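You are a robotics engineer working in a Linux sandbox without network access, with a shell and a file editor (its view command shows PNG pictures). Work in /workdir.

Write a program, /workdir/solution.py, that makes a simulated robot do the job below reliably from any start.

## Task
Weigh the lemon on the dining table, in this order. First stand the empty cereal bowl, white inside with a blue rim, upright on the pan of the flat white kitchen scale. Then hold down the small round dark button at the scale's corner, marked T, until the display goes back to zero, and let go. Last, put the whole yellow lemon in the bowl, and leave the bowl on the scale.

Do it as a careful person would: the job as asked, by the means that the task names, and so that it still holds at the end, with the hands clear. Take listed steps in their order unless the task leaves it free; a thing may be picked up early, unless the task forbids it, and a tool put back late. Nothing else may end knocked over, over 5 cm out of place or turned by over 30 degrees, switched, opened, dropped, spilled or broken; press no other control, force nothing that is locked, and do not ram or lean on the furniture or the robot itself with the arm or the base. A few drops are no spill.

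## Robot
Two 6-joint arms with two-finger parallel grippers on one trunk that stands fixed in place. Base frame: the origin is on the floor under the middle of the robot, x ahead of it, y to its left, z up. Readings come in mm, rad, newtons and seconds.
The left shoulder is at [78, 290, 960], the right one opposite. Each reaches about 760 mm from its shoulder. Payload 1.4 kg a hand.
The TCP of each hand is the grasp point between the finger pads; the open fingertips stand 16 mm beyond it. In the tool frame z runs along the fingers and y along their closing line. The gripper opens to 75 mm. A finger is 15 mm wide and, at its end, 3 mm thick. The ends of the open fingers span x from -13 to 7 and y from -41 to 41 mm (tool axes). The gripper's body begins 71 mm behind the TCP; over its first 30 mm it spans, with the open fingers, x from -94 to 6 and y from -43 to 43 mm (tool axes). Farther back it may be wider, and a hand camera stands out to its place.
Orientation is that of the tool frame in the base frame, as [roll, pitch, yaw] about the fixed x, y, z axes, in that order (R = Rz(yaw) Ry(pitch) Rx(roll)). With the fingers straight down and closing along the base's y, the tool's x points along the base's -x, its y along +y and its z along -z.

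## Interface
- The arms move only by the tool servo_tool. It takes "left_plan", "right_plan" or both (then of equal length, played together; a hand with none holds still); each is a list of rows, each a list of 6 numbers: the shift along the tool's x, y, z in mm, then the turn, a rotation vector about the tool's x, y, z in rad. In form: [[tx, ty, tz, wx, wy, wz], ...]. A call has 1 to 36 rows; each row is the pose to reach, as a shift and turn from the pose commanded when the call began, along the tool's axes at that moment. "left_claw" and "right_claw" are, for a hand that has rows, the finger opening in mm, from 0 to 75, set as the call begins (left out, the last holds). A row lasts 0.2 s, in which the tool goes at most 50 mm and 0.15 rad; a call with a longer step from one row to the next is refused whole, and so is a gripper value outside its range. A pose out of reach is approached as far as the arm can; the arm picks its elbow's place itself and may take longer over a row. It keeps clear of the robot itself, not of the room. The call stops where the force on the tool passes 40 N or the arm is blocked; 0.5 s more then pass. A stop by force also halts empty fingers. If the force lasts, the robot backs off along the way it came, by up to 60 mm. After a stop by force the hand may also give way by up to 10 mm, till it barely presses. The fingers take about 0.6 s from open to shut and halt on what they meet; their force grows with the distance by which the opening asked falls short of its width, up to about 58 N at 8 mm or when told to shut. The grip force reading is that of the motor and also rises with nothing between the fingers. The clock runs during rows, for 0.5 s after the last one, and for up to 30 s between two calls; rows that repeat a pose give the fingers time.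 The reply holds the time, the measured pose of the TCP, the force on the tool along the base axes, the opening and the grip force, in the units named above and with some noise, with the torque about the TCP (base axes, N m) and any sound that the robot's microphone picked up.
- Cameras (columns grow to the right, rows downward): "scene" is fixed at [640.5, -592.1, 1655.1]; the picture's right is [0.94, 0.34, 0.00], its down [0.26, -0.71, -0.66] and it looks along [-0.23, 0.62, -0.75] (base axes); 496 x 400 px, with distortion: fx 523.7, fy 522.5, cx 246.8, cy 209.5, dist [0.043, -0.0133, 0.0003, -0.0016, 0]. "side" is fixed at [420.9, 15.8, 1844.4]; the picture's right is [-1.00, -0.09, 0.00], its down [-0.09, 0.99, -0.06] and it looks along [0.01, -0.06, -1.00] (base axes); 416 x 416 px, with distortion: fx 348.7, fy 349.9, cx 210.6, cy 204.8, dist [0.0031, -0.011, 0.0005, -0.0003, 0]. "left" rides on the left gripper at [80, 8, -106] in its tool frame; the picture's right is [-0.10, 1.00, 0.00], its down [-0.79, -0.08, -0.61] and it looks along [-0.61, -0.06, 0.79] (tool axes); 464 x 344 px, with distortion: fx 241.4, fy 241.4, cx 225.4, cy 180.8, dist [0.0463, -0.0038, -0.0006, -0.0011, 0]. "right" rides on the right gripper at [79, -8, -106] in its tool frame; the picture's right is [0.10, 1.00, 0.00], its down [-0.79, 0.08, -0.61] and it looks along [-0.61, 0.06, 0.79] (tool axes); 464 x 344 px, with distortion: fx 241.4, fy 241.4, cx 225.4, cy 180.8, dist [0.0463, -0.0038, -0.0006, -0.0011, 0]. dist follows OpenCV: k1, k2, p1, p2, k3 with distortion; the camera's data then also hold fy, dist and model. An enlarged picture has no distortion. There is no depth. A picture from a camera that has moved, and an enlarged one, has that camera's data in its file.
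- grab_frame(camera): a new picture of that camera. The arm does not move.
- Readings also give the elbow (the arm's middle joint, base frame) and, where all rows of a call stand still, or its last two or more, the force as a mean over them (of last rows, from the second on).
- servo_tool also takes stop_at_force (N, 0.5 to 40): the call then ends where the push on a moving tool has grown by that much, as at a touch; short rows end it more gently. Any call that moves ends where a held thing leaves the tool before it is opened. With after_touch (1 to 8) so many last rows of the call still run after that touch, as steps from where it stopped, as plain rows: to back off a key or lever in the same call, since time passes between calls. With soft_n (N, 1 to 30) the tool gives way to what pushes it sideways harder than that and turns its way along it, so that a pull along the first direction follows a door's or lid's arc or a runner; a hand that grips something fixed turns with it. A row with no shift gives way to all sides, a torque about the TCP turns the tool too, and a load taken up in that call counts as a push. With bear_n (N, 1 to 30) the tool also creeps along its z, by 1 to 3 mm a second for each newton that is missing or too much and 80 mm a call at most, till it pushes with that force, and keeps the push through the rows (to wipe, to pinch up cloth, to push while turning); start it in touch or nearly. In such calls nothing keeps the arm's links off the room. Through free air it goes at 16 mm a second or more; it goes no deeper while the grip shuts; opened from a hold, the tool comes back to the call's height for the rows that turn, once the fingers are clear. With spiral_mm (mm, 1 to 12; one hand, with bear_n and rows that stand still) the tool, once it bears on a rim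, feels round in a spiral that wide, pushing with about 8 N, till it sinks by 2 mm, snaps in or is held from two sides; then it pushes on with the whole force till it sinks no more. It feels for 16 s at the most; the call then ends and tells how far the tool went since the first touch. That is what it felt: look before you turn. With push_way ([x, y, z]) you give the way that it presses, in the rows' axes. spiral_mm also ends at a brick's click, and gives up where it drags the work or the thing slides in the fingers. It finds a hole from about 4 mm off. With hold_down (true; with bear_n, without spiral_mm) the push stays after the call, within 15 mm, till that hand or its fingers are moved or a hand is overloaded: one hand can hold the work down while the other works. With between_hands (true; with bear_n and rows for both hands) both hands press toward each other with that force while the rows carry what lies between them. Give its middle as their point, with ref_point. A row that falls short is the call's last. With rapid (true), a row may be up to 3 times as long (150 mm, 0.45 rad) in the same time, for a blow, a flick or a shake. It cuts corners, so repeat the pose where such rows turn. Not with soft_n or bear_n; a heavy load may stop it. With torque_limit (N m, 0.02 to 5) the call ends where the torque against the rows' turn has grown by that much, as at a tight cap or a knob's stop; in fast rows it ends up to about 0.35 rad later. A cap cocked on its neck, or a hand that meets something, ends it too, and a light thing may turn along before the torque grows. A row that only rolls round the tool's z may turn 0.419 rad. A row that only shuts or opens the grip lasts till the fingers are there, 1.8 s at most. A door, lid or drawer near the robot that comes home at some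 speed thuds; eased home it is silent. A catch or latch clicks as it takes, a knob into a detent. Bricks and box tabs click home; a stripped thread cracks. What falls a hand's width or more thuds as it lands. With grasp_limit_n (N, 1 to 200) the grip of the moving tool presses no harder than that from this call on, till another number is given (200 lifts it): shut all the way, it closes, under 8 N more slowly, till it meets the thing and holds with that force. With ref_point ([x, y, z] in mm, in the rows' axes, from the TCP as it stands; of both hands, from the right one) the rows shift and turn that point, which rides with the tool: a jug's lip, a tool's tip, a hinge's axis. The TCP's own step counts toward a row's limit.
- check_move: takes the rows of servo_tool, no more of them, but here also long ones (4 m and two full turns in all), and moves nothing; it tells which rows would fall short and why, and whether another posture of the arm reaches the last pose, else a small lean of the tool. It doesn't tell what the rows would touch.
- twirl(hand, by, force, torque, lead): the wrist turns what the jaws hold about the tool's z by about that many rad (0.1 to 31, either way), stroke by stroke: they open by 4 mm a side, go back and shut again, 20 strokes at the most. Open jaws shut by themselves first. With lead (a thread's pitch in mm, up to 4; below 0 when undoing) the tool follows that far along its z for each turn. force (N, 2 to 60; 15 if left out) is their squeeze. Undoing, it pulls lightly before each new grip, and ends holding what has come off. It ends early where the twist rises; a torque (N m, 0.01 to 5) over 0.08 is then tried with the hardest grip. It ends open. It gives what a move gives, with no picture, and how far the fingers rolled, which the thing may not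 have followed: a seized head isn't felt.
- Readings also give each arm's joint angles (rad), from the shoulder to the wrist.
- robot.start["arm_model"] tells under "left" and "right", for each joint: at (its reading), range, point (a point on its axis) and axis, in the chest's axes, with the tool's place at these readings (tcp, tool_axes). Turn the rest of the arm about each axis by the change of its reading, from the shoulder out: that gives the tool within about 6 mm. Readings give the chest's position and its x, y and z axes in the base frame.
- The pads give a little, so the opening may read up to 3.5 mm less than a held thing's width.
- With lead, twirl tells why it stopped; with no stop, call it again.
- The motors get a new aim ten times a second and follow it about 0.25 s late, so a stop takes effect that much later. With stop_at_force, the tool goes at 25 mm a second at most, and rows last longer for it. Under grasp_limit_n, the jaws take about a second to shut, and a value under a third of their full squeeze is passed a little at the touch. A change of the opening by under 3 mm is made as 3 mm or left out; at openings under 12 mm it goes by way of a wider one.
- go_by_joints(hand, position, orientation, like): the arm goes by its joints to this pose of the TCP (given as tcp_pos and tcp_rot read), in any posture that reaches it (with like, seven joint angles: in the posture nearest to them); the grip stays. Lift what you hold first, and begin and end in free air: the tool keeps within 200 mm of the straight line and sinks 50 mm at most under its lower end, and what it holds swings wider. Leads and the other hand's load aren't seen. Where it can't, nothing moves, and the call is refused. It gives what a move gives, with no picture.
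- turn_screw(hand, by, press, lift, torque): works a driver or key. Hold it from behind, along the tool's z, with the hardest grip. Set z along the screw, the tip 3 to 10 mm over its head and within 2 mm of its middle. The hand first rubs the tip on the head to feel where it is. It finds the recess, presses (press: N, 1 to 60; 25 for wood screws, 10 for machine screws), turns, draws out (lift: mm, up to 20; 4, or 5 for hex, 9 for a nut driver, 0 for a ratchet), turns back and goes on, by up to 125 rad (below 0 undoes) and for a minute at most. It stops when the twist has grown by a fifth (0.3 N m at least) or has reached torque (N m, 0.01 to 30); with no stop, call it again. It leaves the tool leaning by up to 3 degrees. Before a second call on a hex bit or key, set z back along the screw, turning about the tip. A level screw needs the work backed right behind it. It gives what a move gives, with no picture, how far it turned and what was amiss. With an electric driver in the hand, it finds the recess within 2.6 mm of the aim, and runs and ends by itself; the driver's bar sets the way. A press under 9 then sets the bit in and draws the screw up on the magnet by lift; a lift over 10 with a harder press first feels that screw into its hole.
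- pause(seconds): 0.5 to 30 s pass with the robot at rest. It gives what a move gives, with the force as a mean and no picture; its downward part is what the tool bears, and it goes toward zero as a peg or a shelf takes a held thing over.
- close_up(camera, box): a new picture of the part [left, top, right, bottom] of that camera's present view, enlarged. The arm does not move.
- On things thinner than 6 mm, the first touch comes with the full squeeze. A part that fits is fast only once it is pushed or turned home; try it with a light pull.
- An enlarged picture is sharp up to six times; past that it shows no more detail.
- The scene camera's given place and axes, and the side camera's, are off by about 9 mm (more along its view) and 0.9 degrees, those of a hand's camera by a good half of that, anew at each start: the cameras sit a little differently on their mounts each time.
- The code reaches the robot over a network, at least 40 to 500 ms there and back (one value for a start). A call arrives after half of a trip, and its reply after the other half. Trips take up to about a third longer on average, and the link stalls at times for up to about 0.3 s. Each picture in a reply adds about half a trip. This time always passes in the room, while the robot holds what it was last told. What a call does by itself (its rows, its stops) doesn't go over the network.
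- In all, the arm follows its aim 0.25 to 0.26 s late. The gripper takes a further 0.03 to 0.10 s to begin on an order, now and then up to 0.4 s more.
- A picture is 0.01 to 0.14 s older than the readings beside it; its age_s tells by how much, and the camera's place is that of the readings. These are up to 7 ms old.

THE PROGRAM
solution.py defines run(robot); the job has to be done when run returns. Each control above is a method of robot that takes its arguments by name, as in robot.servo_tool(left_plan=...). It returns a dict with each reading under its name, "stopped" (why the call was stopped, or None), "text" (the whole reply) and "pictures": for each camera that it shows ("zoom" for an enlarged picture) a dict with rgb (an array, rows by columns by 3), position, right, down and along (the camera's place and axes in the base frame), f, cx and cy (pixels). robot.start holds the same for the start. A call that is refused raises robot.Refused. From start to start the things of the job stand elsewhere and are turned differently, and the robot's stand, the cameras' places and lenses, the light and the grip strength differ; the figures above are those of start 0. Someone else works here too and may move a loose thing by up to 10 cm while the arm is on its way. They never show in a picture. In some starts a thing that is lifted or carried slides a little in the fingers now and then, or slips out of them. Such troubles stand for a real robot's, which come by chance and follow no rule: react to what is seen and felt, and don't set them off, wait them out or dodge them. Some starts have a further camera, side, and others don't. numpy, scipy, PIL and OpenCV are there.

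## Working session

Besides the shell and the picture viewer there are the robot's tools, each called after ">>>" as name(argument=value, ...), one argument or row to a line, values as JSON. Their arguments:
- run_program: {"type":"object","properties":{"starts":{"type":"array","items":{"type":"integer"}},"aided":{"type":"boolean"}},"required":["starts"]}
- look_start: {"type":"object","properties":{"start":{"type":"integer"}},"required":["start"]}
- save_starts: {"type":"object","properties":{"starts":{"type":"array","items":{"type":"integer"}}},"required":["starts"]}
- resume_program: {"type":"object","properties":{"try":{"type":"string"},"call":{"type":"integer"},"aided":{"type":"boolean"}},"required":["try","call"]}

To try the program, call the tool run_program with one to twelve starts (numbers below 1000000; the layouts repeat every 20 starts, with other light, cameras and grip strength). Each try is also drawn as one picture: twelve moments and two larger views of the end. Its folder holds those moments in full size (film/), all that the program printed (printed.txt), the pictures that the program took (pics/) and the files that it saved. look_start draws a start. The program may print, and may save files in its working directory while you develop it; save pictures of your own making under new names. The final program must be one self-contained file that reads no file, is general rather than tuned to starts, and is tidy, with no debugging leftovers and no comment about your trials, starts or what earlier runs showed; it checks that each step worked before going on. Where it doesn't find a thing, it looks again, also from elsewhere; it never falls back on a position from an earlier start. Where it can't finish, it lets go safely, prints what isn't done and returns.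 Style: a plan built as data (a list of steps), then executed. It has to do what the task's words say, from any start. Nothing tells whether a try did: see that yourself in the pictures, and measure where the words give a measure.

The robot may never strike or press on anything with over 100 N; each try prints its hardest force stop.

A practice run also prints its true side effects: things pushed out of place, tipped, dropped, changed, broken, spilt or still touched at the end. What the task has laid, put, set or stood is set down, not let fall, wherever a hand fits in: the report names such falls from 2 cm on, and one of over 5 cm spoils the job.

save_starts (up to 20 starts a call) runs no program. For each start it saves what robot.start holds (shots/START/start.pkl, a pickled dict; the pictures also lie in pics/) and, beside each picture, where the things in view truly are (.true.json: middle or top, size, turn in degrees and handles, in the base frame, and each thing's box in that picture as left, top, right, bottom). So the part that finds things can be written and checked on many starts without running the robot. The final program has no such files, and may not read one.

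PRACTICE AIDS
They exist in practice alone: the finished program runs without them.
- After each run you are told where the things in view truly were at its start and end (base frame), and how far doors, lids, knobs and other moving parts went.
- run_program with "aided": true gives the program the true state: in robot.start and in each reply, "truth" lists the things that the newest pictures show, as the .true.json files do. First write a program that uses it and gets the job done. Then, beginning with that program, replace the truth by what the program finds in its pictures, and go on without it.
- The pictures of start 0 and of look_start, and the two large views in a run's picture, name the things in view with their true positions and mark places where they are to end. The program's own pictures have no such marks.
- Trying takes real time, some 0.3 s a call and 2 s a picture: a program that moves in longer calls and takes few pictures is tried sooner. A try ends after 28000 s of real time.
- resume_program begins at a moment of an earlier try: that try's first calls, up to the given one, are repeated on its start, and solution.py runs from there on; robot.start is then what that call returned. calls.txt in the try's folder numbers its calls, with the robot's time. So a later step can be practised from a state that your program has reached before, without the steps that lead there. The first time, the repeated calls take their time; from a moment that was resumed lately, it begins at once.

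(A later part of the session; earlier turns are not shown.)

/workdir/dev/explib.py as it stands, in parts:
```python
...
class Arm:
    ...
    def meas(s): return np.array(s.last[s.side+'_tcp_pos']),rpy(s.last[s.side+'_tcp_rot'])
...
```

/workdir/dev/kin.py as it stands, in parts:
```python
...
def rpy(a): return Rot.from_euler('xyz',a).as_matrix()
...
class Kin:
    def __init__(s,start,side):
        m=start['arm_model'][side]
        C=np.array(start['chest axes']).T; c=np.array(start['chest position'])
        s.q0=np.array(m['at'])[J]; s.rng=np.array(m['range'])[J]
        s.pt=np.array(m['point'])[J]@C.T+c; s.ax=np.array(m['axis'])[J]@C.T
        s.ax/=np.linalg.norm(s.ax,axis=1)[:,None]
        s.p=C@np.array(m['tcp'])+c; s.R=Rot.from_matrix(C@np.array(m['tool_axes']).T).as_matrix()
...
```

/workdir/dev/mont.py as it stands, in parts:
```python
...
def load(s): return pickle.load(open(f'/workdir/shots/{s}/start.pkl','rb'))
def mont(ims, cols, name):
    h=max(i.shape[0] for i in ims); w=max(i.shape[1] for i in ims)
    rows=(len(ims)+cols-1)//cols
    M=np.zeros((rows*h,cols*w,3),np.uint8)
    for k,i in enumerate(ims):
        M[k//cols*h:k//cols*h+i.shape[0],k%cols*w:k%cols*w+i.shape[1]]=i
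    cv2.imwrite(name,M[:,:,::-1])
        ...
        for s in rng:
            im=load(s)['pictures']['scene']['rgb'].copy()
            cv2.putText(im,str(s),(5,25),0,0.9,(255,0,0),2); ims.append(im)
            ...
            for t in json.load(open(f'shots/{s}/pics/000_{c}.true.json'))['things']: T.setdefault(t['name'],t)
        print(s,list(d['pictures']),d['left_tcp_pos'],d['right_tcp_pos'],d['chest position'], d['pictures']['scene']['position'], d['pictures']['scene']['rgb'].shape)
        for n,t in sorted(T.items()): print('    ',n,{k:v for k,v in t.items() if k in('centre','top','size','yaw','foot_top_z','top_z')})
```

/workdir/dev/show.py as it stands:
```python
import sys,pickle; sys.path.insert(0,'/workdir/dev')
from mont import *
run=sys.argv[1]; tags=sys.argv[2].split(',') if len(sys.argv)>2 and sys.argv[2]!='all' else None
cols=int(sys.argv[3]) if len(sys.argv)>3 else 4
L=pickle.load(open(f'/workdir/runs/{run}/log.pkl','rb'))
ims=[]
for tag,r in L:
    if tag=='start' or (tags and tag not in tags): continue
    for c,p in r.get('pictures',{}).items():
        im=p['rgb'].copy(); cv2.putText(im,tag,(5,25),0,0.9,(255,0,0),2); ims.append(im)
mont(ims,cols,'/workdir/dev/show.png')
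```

>>> run_program(
  starts=[9],
  aided=true,
)

```text
start 9: the program ran to its end; ended at 71 s after 53 calls; force stops 0; side effects: none; picture: runs/004_start9/film.png
truly, at the start (base frame, mm): cereal bowl middle [524.0, -225.0, 781.0], turned 83.0 degrees; kitchen scale pan top [518.0, 110.0, 768.0], turned -90.0 degrees; kitchen scale tare button middle [414.0, 55.0, 769.0], slid to -0.0 (shut 0.0, open 2.0); lemon middle [535.0, 264.0, 777.0]; kitchen scale middle [500.0, 110.0, 759.0], turned -90.0 degrees
truly, at the end (base frame, mm): cereal bowl middle [524.0, -225.0, 781.0], turned 83.0 degrees; kitchen scale pan top [518.0, 110.0, 768.0], turned -90.0 degrees; kitchen scale tare button middle [414.0, 55.0, 769.0], slid to -0.0 (shut 0.0, open 2.0); lemon middle [535.0, 264.0, 777.0]; kitchen scale middle [500.0, 110.0, 759.0], turned -90.0 degrees; bean cup middle [773.0, -220.0, 785.0], turned -120.0 degrees; juice glass middle [776.0, 218.0, 793.0], turned 180.0 degrees
truly, parts that move: kitchen scale tare button slides from 0 (shut) to 2 (open) mm: -0 at the start, -0 to -0 on the way, -0 at the end; nut cracker lever turns from -65 (shut) to 6 (open) degrees: -65 at the start, -65 to -65 on the way, -65 at the end
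5] gap 75.2 None [] q [0.075, 0.874, 0.0, 0.951, 1.133, 1.573, 0.009] 4.6
f left t 22.7 cmd [535. 264. 840.] err [-1.4  0.4 -5.9] rot [-0.15  0.93  0.74] F [6.2, -0.1, -0.4] gap 75.2 None [] q [0.166, 0.873, 0.0, 1.161, 1.038, 1.576, -1.288] 7.6
g left t 29.9 cmd [535. 264. 840.] err [-1.8 -1.8 -6.3] rot [ 0.14  0.81 -0.65] F [6.6, -0.9, -0.8] gap 75.2 None [] q [-0.012, 0.867, 0.0, 1.171, 1.031, 1.566, 1.304] 11.0
h0 left t 34.8 cmd [400. 264. 860.] err [ 0.   1.8 -2.8] rot [0.13 0.7  0.62] F [4.9, 0.6, 0.5] gap 75.2 None [] q [0.105, 0.169, 0.0, 2.164, 0.384, 1.59, 0.04] 7.1
h left t 36.7 cmd [340. 230. 790.] err [3.3 1.7 2.1] rot [-0.13 -0.31  0.81] F [0.4, 0.4, 2.5] gap 75.2 None [] q [0.202, 0.094, 0.0, 2.768, -0.419, 1.485, -0.101] 3.2
i0 left t 40.9 cmd [340. 230. 900.] err [-1.   2.1 -0.9] rot [-0.36 -0.42  0.24] F [-2.8, 1.3, -1.3] gap 75.2 None [] q [0.229, -0.051, 0.0, 2.201, 0.635, 1.527, -0.108] 4.1
j0 right t 43.5 cmd [ 330. -260.  900.] err [ 2.1 -1.6  4. ] rot [ 0.5  -0.62  0.26] F [-0.7, -1.0, 2.6] gap 75.2 None [] q [0.136, -0.11, 0.0, 2.236, 0.654, 1.562, -0.005] 4.9
j right t 45.5 cmd [ 330. -260.  800.] err [ 2.3 -1.2  0.2] rot [-0.04 -0.21 -0.07] F [-1.1, -0.3, 2.8] gap 75.2 None [] q [0.145, -0.007, 0.0, 2.904, -0.546, 1.576, 0.003] 4.5
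k right t 48.2 cmd [ 330. -260.  770.] err [ 3.2 -0.4  2. ] rot [ 0.09 -0.48 -0.09] F [0.9, -0.5, 3.2] gap 75.2 None [] q [0.147, 0.38, 0.0, 3.025, -1.18, 1.578, 0.005] 3.0
l0 right t 51.4 cmd [ 330. -260.  900.] err [-1.7 -1.4  0. ] rot [-0.01 -0.52  0.2 ] F [-2.1, -1.3, -0.7] gap 75.2 None [] q [0.145, -0.115, 0.0, 2.257, 0.644, 1.573, 0.002] 4.7
l1 right t 53.5 cmd [ 380. -120.  900.] err [ 0.2 -2.5  3.4] rot [-0.2  -0.57  0.2 ] F [-4.4, -4.1, -1.7] gap 75.2 None [] q [0.457, 0.536, 0.0, 1.447, 1.152, 1.578, 0.454] 3.9
l2 left t 55.5 cmd [370. 120. 910.] err [-0.6  1.6  1.5] rot [-0.09 -0.52 -0.2 ] F [-5.4, 3.1, -1.8] gap 75.2 None [] q [0.506, 0.51, 0.0, 1.454, 1.169, 1.573, 0.152] 3.3
l left t 59.0 cmd [370. 120. 910.] err [ 2.3 -1.2  2.8] rot [ 0.02 -0.83  0.04] F [0.0, -0.4, 0.7] gap 75.2 None [] q [0.297, 0.175, 0.0, 1.991, 0.679, 0.831, -1.166] 6.1
m right t 64.2 cmd [ 380. -120.  900.] err [ 0.4 -0.7 -3.1] rot [-0.4   0.38 -0.7 ] F [0.4, -0.1, -0.4] gap 75.2 None [] q [0.609, 0.501, 0.0, 1.529, 1.121, 1.573, -0.951] 7.6
n right t 67.8 cmd [ 380. -120.  900.] err [ 0.5 -0.7 -3. ] rot [-0.4   0.32 -0.7 ] F [1.0, 0.0, -0.5] gap 0.0 None [] q [0.609, 0.501, 0.0, 1.529, 1.121, 1.573, -0.951] 4.1
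```

```bash
cd /workdir; python3 dev/show.py 004_start9 az,bz,c,d,dz,ez,fz,gz,hz,h2z,jz,kz,lz,mz,nz,oz
```

```text
(no output)
```

View /workdir/dev/show.png

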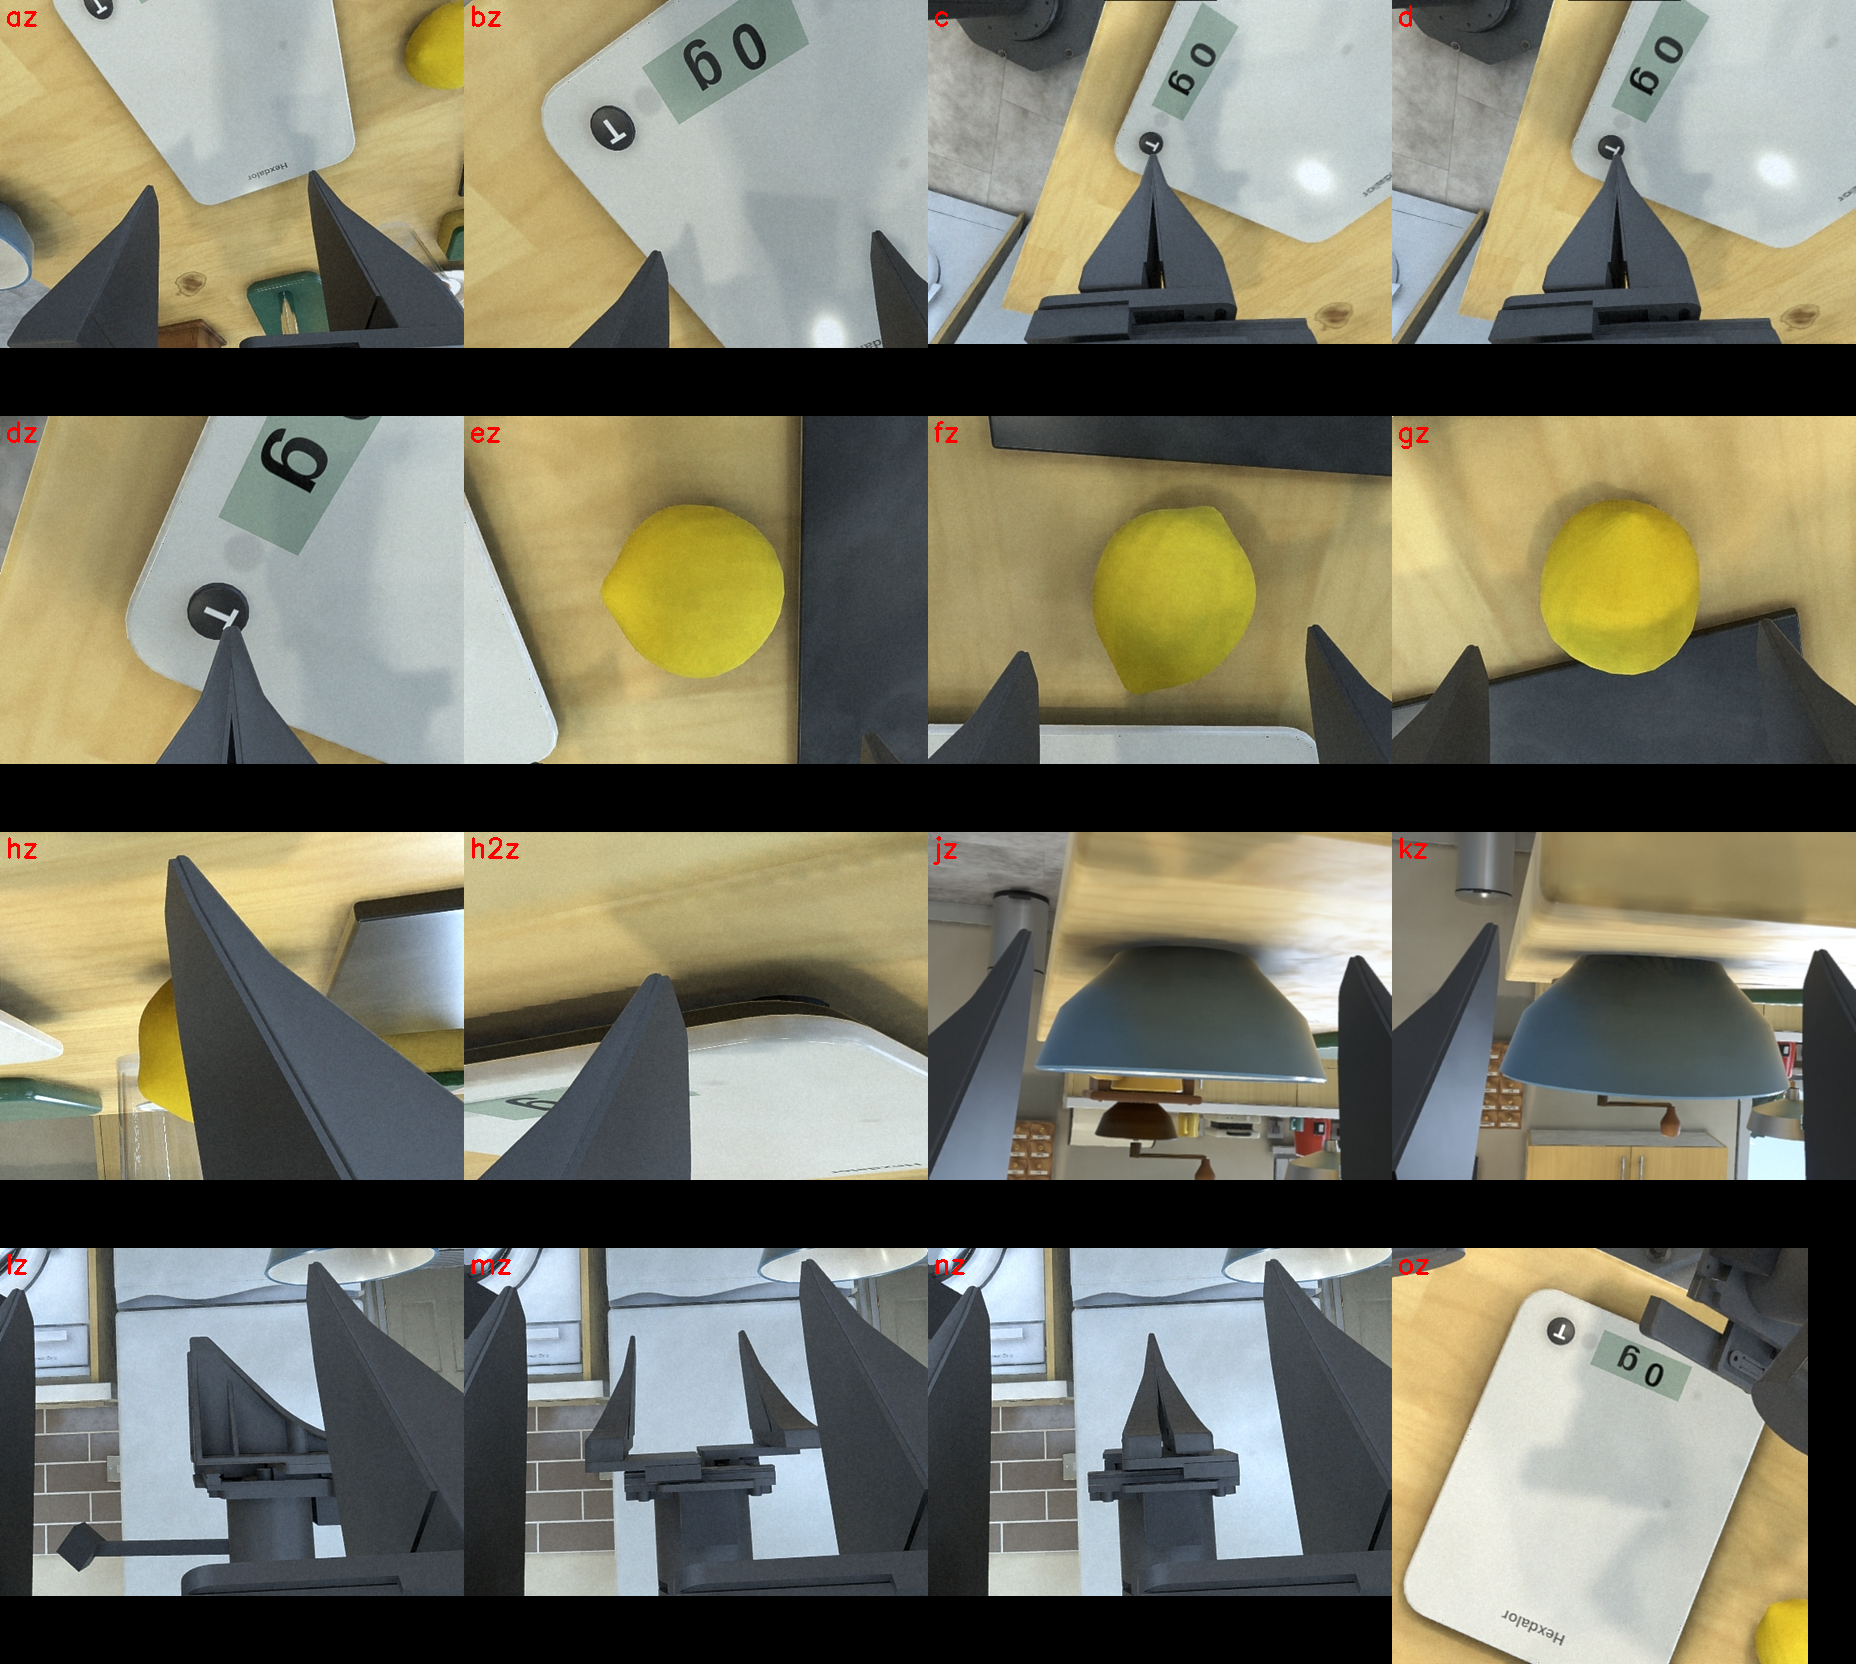

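```bash
cd /workdir; cat > dev/meas.py <<'E'
import sys,pickle; sys.path.insert(0,'/workdir/dev')
from mont import *
from kin import *
L=pickle.load(open('/workdir/runs/004_start9/log.pkl','rb'))
R={t:r for t,r in L if r.get('pictures')}
def proj(p,P):
    d=P-p['position']; z=d@p['along']; x=d@p['right']/z; y=d@p['down']/z
    return np.stack([p['cx']+p['f']*x,p['cy']+p.get('fy',p['f'])*y],-1)
def rect(p,o,ex,ey,xs,ys,s=4,grid=10):
    X,Y=np.meshgrid(np.arange(xs[0],xs[1],1/s),np.arange(ys[0],ys[1],1/s))
    uv=proj(p,o+X[...,None]*ex+Y[...,None]*ey).astype(np.float32)
    im=cv2.remap(p['rgb'],uv[...,0],uv[...,1],cv2.INTER_CUBIC)
    im=(255*(im/255.)**0.7).astype(np.uint8)
    for x in range(xs[0],xs[1],grid):
        for y in range(ys[0],ys[1],grid): cv2.circle(im,((x-xs[0])*s,(y-ys[0])*s),1,(255,0,0),-1)
        if x%20==0: cv2.putText(im,str(x),((x-xs[0])*s-8,10),0,0.35,(255,0,0),1)
    for y in range(ys[0],ys[1],grid):
        if y%20==0: cv2.putText(im,str(y),(0,(y-ys[0])*s+4),0,0.35,(255,0,0),1)
    return im
ims=[]
r=R['lz'];p=r['pictures']['zoom'];T=rpy(r['right_tcp_rot']);o=np.array(r['right_tcp_pos'])
ims.append(rect(p,o+T[:,1]*42,T[:,0],T[:,2],(-110,50),(-130,40)))
r=R['nz'];p=r['pictures']['zoom'];T=rpy(r['right_tcp_rot']);o=np.array(r['right_tcp_pos'])
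ims.append(rect(p,o+T[:,0]*-20,T[:,1],T[:,2],(-80,80),(-130,40)))
r=R['jz'];p=r['pictures']['zoom'];o=np.array([524,-225,750.]);d=o-p['position'];d[2]=0;d/=np.linalg.norm(d)
ims.append(rect(p,o,np.cross([0,0,1],d),np.array([0,0,-1.]),(-90,90),(-100,30)))
mont(ims,3,'/workdir/dev/show.png')
E
python3 dev/meas.py
```

```text
Traceback (most recent call last):
  File "/workdir/dev/meas.py", line 21, in <module>
    r=R['lz'];p=r['pictures']['zoom'];T=rpy(r['right_tcp_rot']);o=np.array(r['right_tcp_pos'])
                                            ~^^^^^^^^^^^^^^^^^
KeyError: 'right_tcp_rot'
```

View /workdir/dev/show.png

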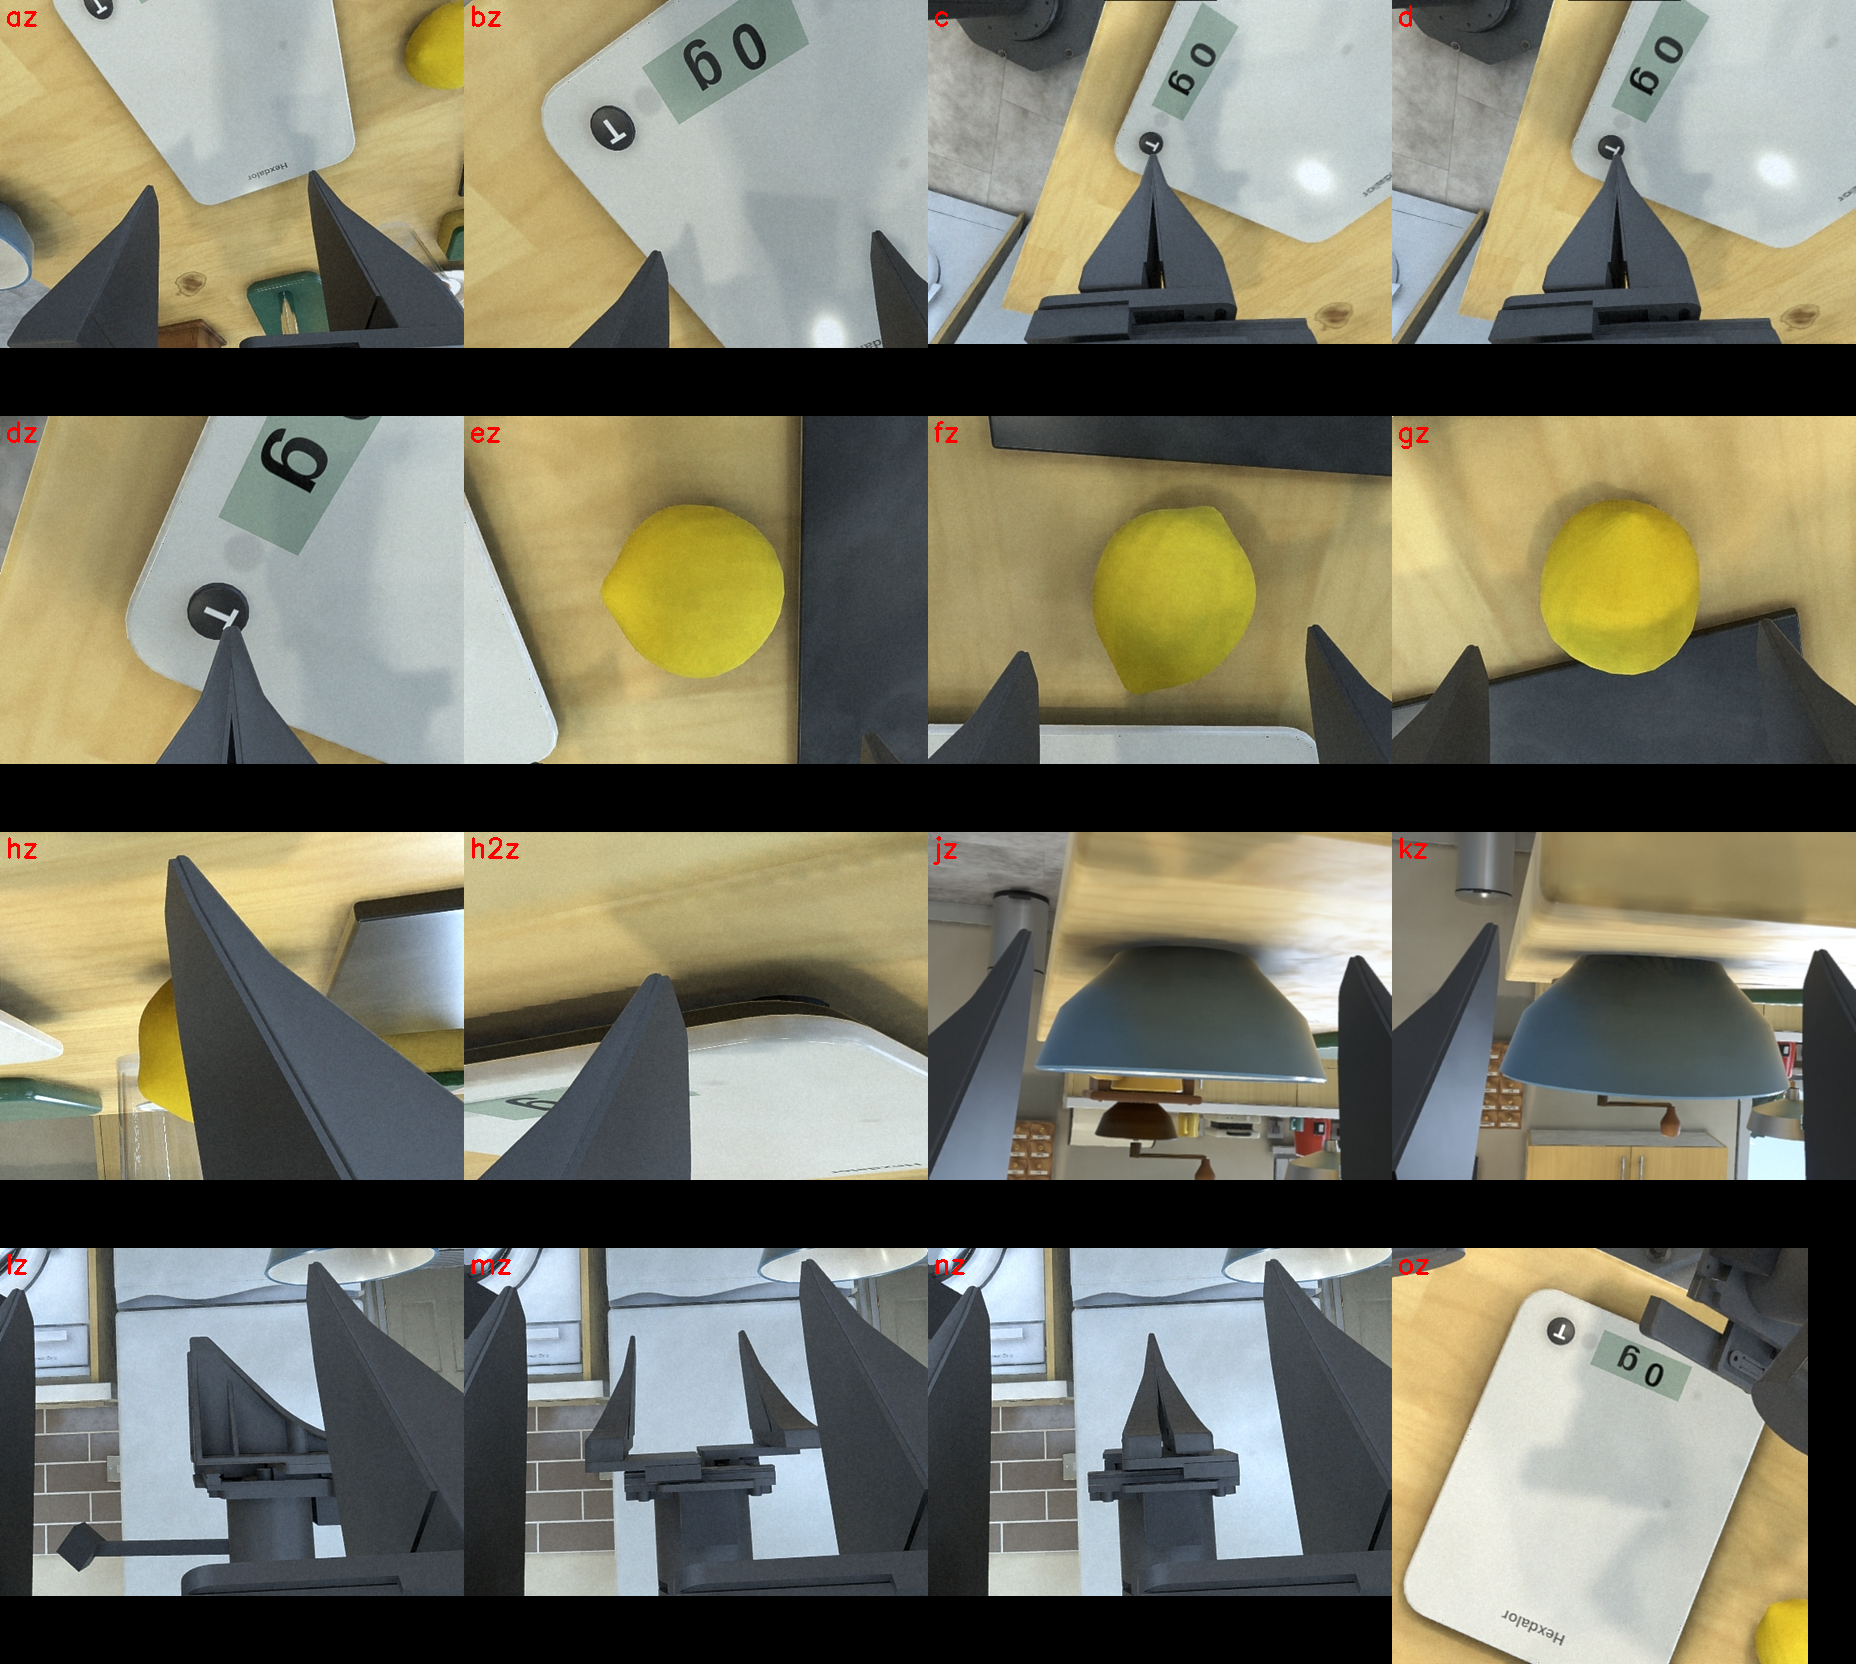

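```bash
cd /workdir; python3 - <<'E'
s=open('dev/meas.py').read()
s=s.replace("R={t:r for t,r in L if r.get('pictures')}","R={};last={}\nfor t,r in L:\n    last={**last,**r}\n    if r.get('pictures'): R[t]=last\nprint([list(r) for t,r in L if t=='l'][1])")
open('dev/meas.py','w').write(s)
E
rm dev/show.png; python3 dev/meas.py
```

```text
['stopped', 'text', 'taken', 'truth', 'pictures']
```

View /workdir/dev/show.png

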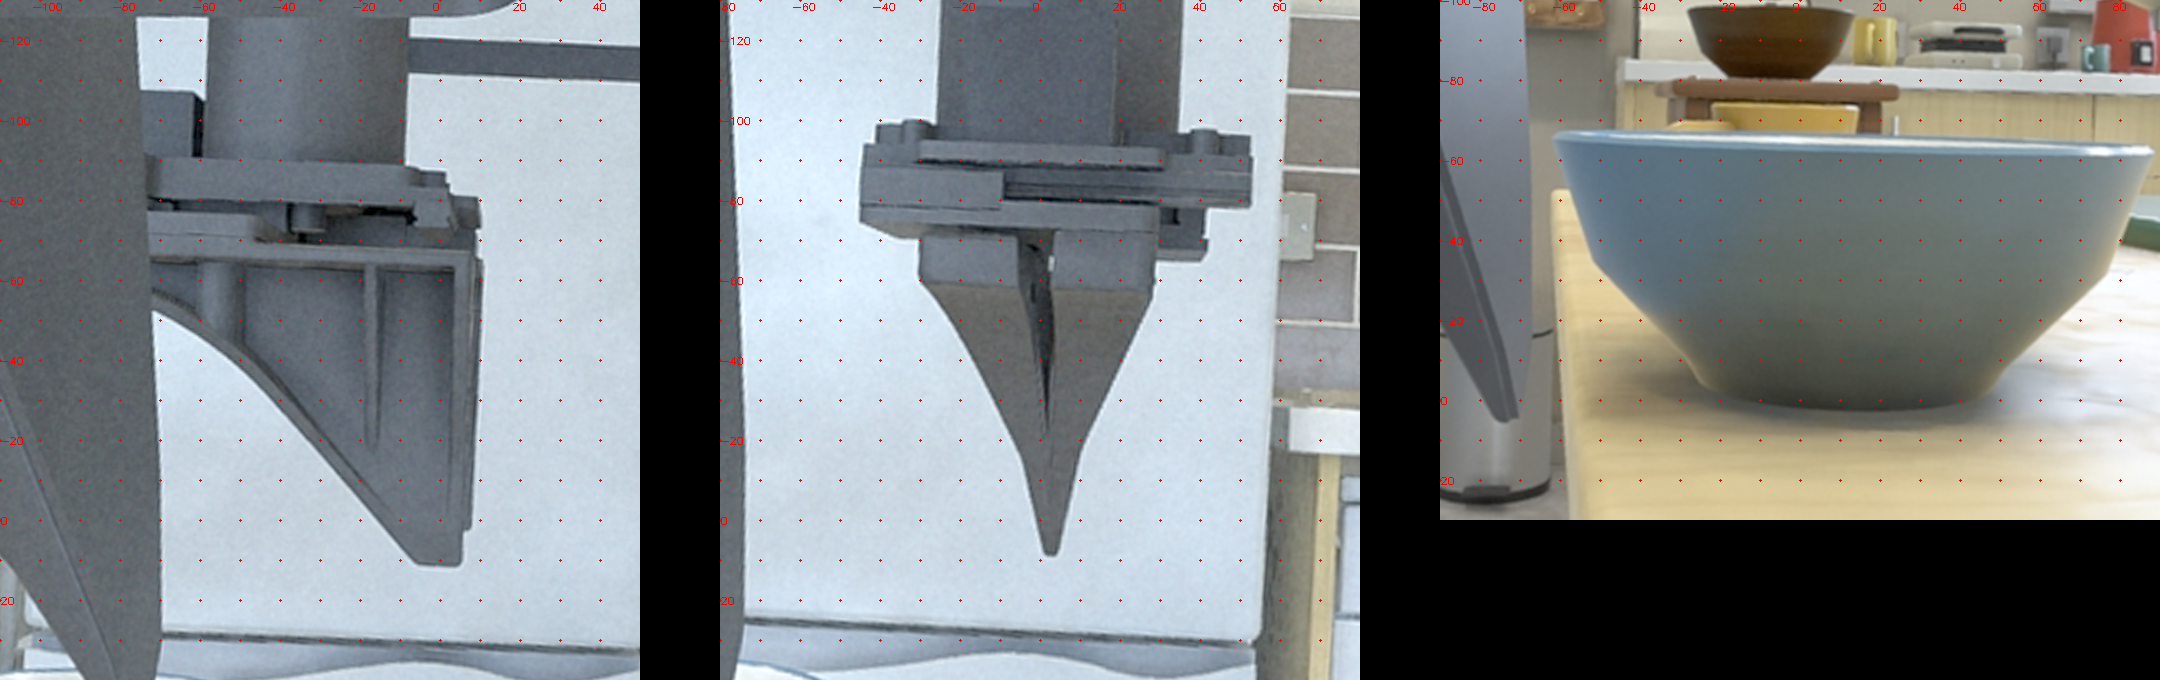

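```bash
cd /workdir; cat > dev/col.py <<'E'
import sys; sys.path.insert(0,'dev')
from mont import *
np.set_printoptions(precision=2,suppress=True,linewidth=200)
out={}
for s in range(40):
    d=load(s)
    for c,p in d['pictures'].items():
        T={t['name']:t for t in json.load(open(f'shots/{s}/pics/000_{c}.true.json'))['things']}
        im=p['rgb'].astype(float)+4
        lg=np.log(im); u=lg[...,2]-lg[...,1]; v=lg[...,0]-lg[...,1]
        g=(np.abs(u)<0.25)&(np.abs(v)<0.25)&(im[...,1]>90)&(im.max(-1)<250)
        wb=np.array([np.median(v[g]),np.median(u[g])])
        out.setdefault((c in('left','right'),'cast'),[]).append(np.r_[wb,0])
        w=(u-wb[1]<-0.35)&(u-wb[1]>-0.9)
        out.setdefault((c in('left','right'),'wood'),[]).append([np.median(v[w])-wb[0],np.median(u[w])-wb[1],np.median(im[...,1][w])])
        for n in ['lemon','kitchen scale','cereal bowl']:
            if n in T and c in('scene','side'):
                l,t,r,b=T[n]['box']; cx,cy=(l+r)//2,(t+b)//2; h=max(2,(r-l)//5)
                sl=np.s_[max(0,cy-h):cy+h,max(0,cx-h):cx+h]
                out.setdefault((False,n),[]).append([np.median(v[sl])-wb[0],np.median(u[sl])-wb[1],np.median(im[...,1][sl])])
for k,a in out.items():
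    a=np.array(a); print(k,len(a)); print(np.nanpercentile(a,[0,5,50,95,100],axis=0).T)
L=pickle.load(open('/workdir/runs/003_start0/log.pkl','rb'))
p=[r for t,r in L if t=='ss'][0]['pictures']['zoom']
im=cv2.resize(p['rgb'],None,fx=2.5,fy=2.5,interpolation=cv2.INTER_CUBIC)
cv2.imwrite('dev/show.png',im[100:900,:,::-1])
for t,r in L:
    for c,p in r.get('pictures',{}).items():
        im=p['rgb'].astype(float)+4
        lg=np.log(im); u=lg[...,2]-lg[...,1]; v=lg[...,0]-lg[...,1]
        g=(np.abs(u)<0.25)&(np.abs(v)<0.25)&(im[...,1]>90)&(im.max(-1)<250)
        print(t,c,np.array([np.median(v[g]),np.median(u[g]),np.percentile(im[...,1],[50,99])[1]]),end='; ')
E
python3 dev/col.py 2>&1 | grep -v Warn
```

```text
(False, 'cast') 80
[[-0.05 -0.02  0.02  0.05  0.08]
 [-0.08 -0.06 -0.03  0.    0.03]
 [ 0.    0.    0.    0.    0.  ]]
(False, 'wood') 80
[[  0.12   0.13   0.14   0.15   0.17]
 [ -0.44  -0.4   -0.39  -0.37  -0.37]
 [141.   153.75 173.   194.05 200.  ]]
(False, 'lemon') 80
[[  0.08   0.09   0.12   0.14   0.14]
 [ -1.4   -1.37  -1.29  -1.21  -1.16]
 [130.5  148.   179.75 208.55 229.  ]]
(False, 'kitchen scale') 80
[[ -0.04  -0.03  -0.02  -0.     0.03]
 [ -0.06  -0.01   0.     0.02   0.02]
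 [166.   180.9  209.5  234.05 248.  ]]
(False, 'cereal bowl') 80
[[ -0.     0.     0.02   0.03   0.06]
 [ -0.11  -0.07  -0.05  -0.03  -0.02]
 [151.   168.85 198.5  222.05 232.  ]]
(True, 'cast') 80
[[-0.06 -0.02  0.02  0.05  0.18]
 [-0.12 -0.06 -0.03 -0.01  0.04]
 [ 0.    0.    0.    0.    0.  ]]
(True, 'wood') 80
[[  0.05   0.13   0.14   0.15   0.16]
 [ -0.41  -0.4   -0.39  -0.38  -0.37]
 [146.   153.   175.5  199.05 243.  ]]
start scene [  0.01  -0.03 219.  ]; start right [  0.03  -0.04 221.  ]; start left [  0.03  -0.04 216.  ]; start side [ -0.    -0.01 259.  ]; a left [  0.03  -0.04 220.  ]; az zoom [  0.01  -0.04 226.  ]; b left [  0.03  -0.04 229.  ]; bz zoom [  0.01  -0.04 239.  ]; c left [  0.03  -0.04 244.  ]; d left [  0.02  -0.04 235.  ]; dz zoom [  0.02  -0.04 203.  ]; f left [  0.03  -0.04 216.  ]; g left [  0.02  -0.04 231.  ]; gs zoom [  0.01  -0.02 200.  ]; h right [  0.04  -0.04 211.  ]; i right [  0.03  -0.03 258.  ]; k right [  0.04  -0.05 206.  ]; ks scene [  0.01  -0.03 224.  ]; l right [  0.04  -0.05 191.  ]; ls scene [  0.01  -0.03 227.  ]; bs zoom [  0.02  -0.08 214.  ]; ss zoom [ -0.02  -0.02 237.  ]; 
```

```bash
cd /workdir; cat > dev/feat.py <<'E'
import sys; sys.path.insert(0,'dev')
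from mont import *
def feats(rgb):
    im=rgb.astype(np.float32)+4
    lg=np.log(im); u=lg[...,2]-lg[...,1]; v=lg[...,0]-lg[...,1]
    g=(np.abs(u)<0.25)&(np.abs(v)<0.25)&(im[...,1]>90)&(im.max(-1)<250)
    im=im*np.exp([-np.median(v[g]),0,-np.median(u[g])]).astype(np.float32)
    im=cv2.GaussianBlur(im,(0,0),0.7)
    lg=np.log(im)
    return lg[...,2]-lg[...,1],lg[...,0]-lg[...,1],im
ims=[]
for s,c in [(25,'scene'),(13,'scene'),(4,'left'),(18,'scene')]:
    rgb=load(s)['pictures'][c]['rgb']
    u,v,im=feats(rgb)
    g=lambda a,lo,hi: np.repeat((np.clip((a-lo)/(hi-lo),0,1)*255).astype(np.uint8)[...,None],3,-1)
    ims+=[rgb,g(u-v,-0.1,0.3),g(-v+(-u)*1.0-np.abs(u-v)*1.5,-0.05,0.15),g(-u,0,1.3)]
mont(ims,4,'dev/show.png')
E
python3 dev/feat.py
```

```text
(no output)
```

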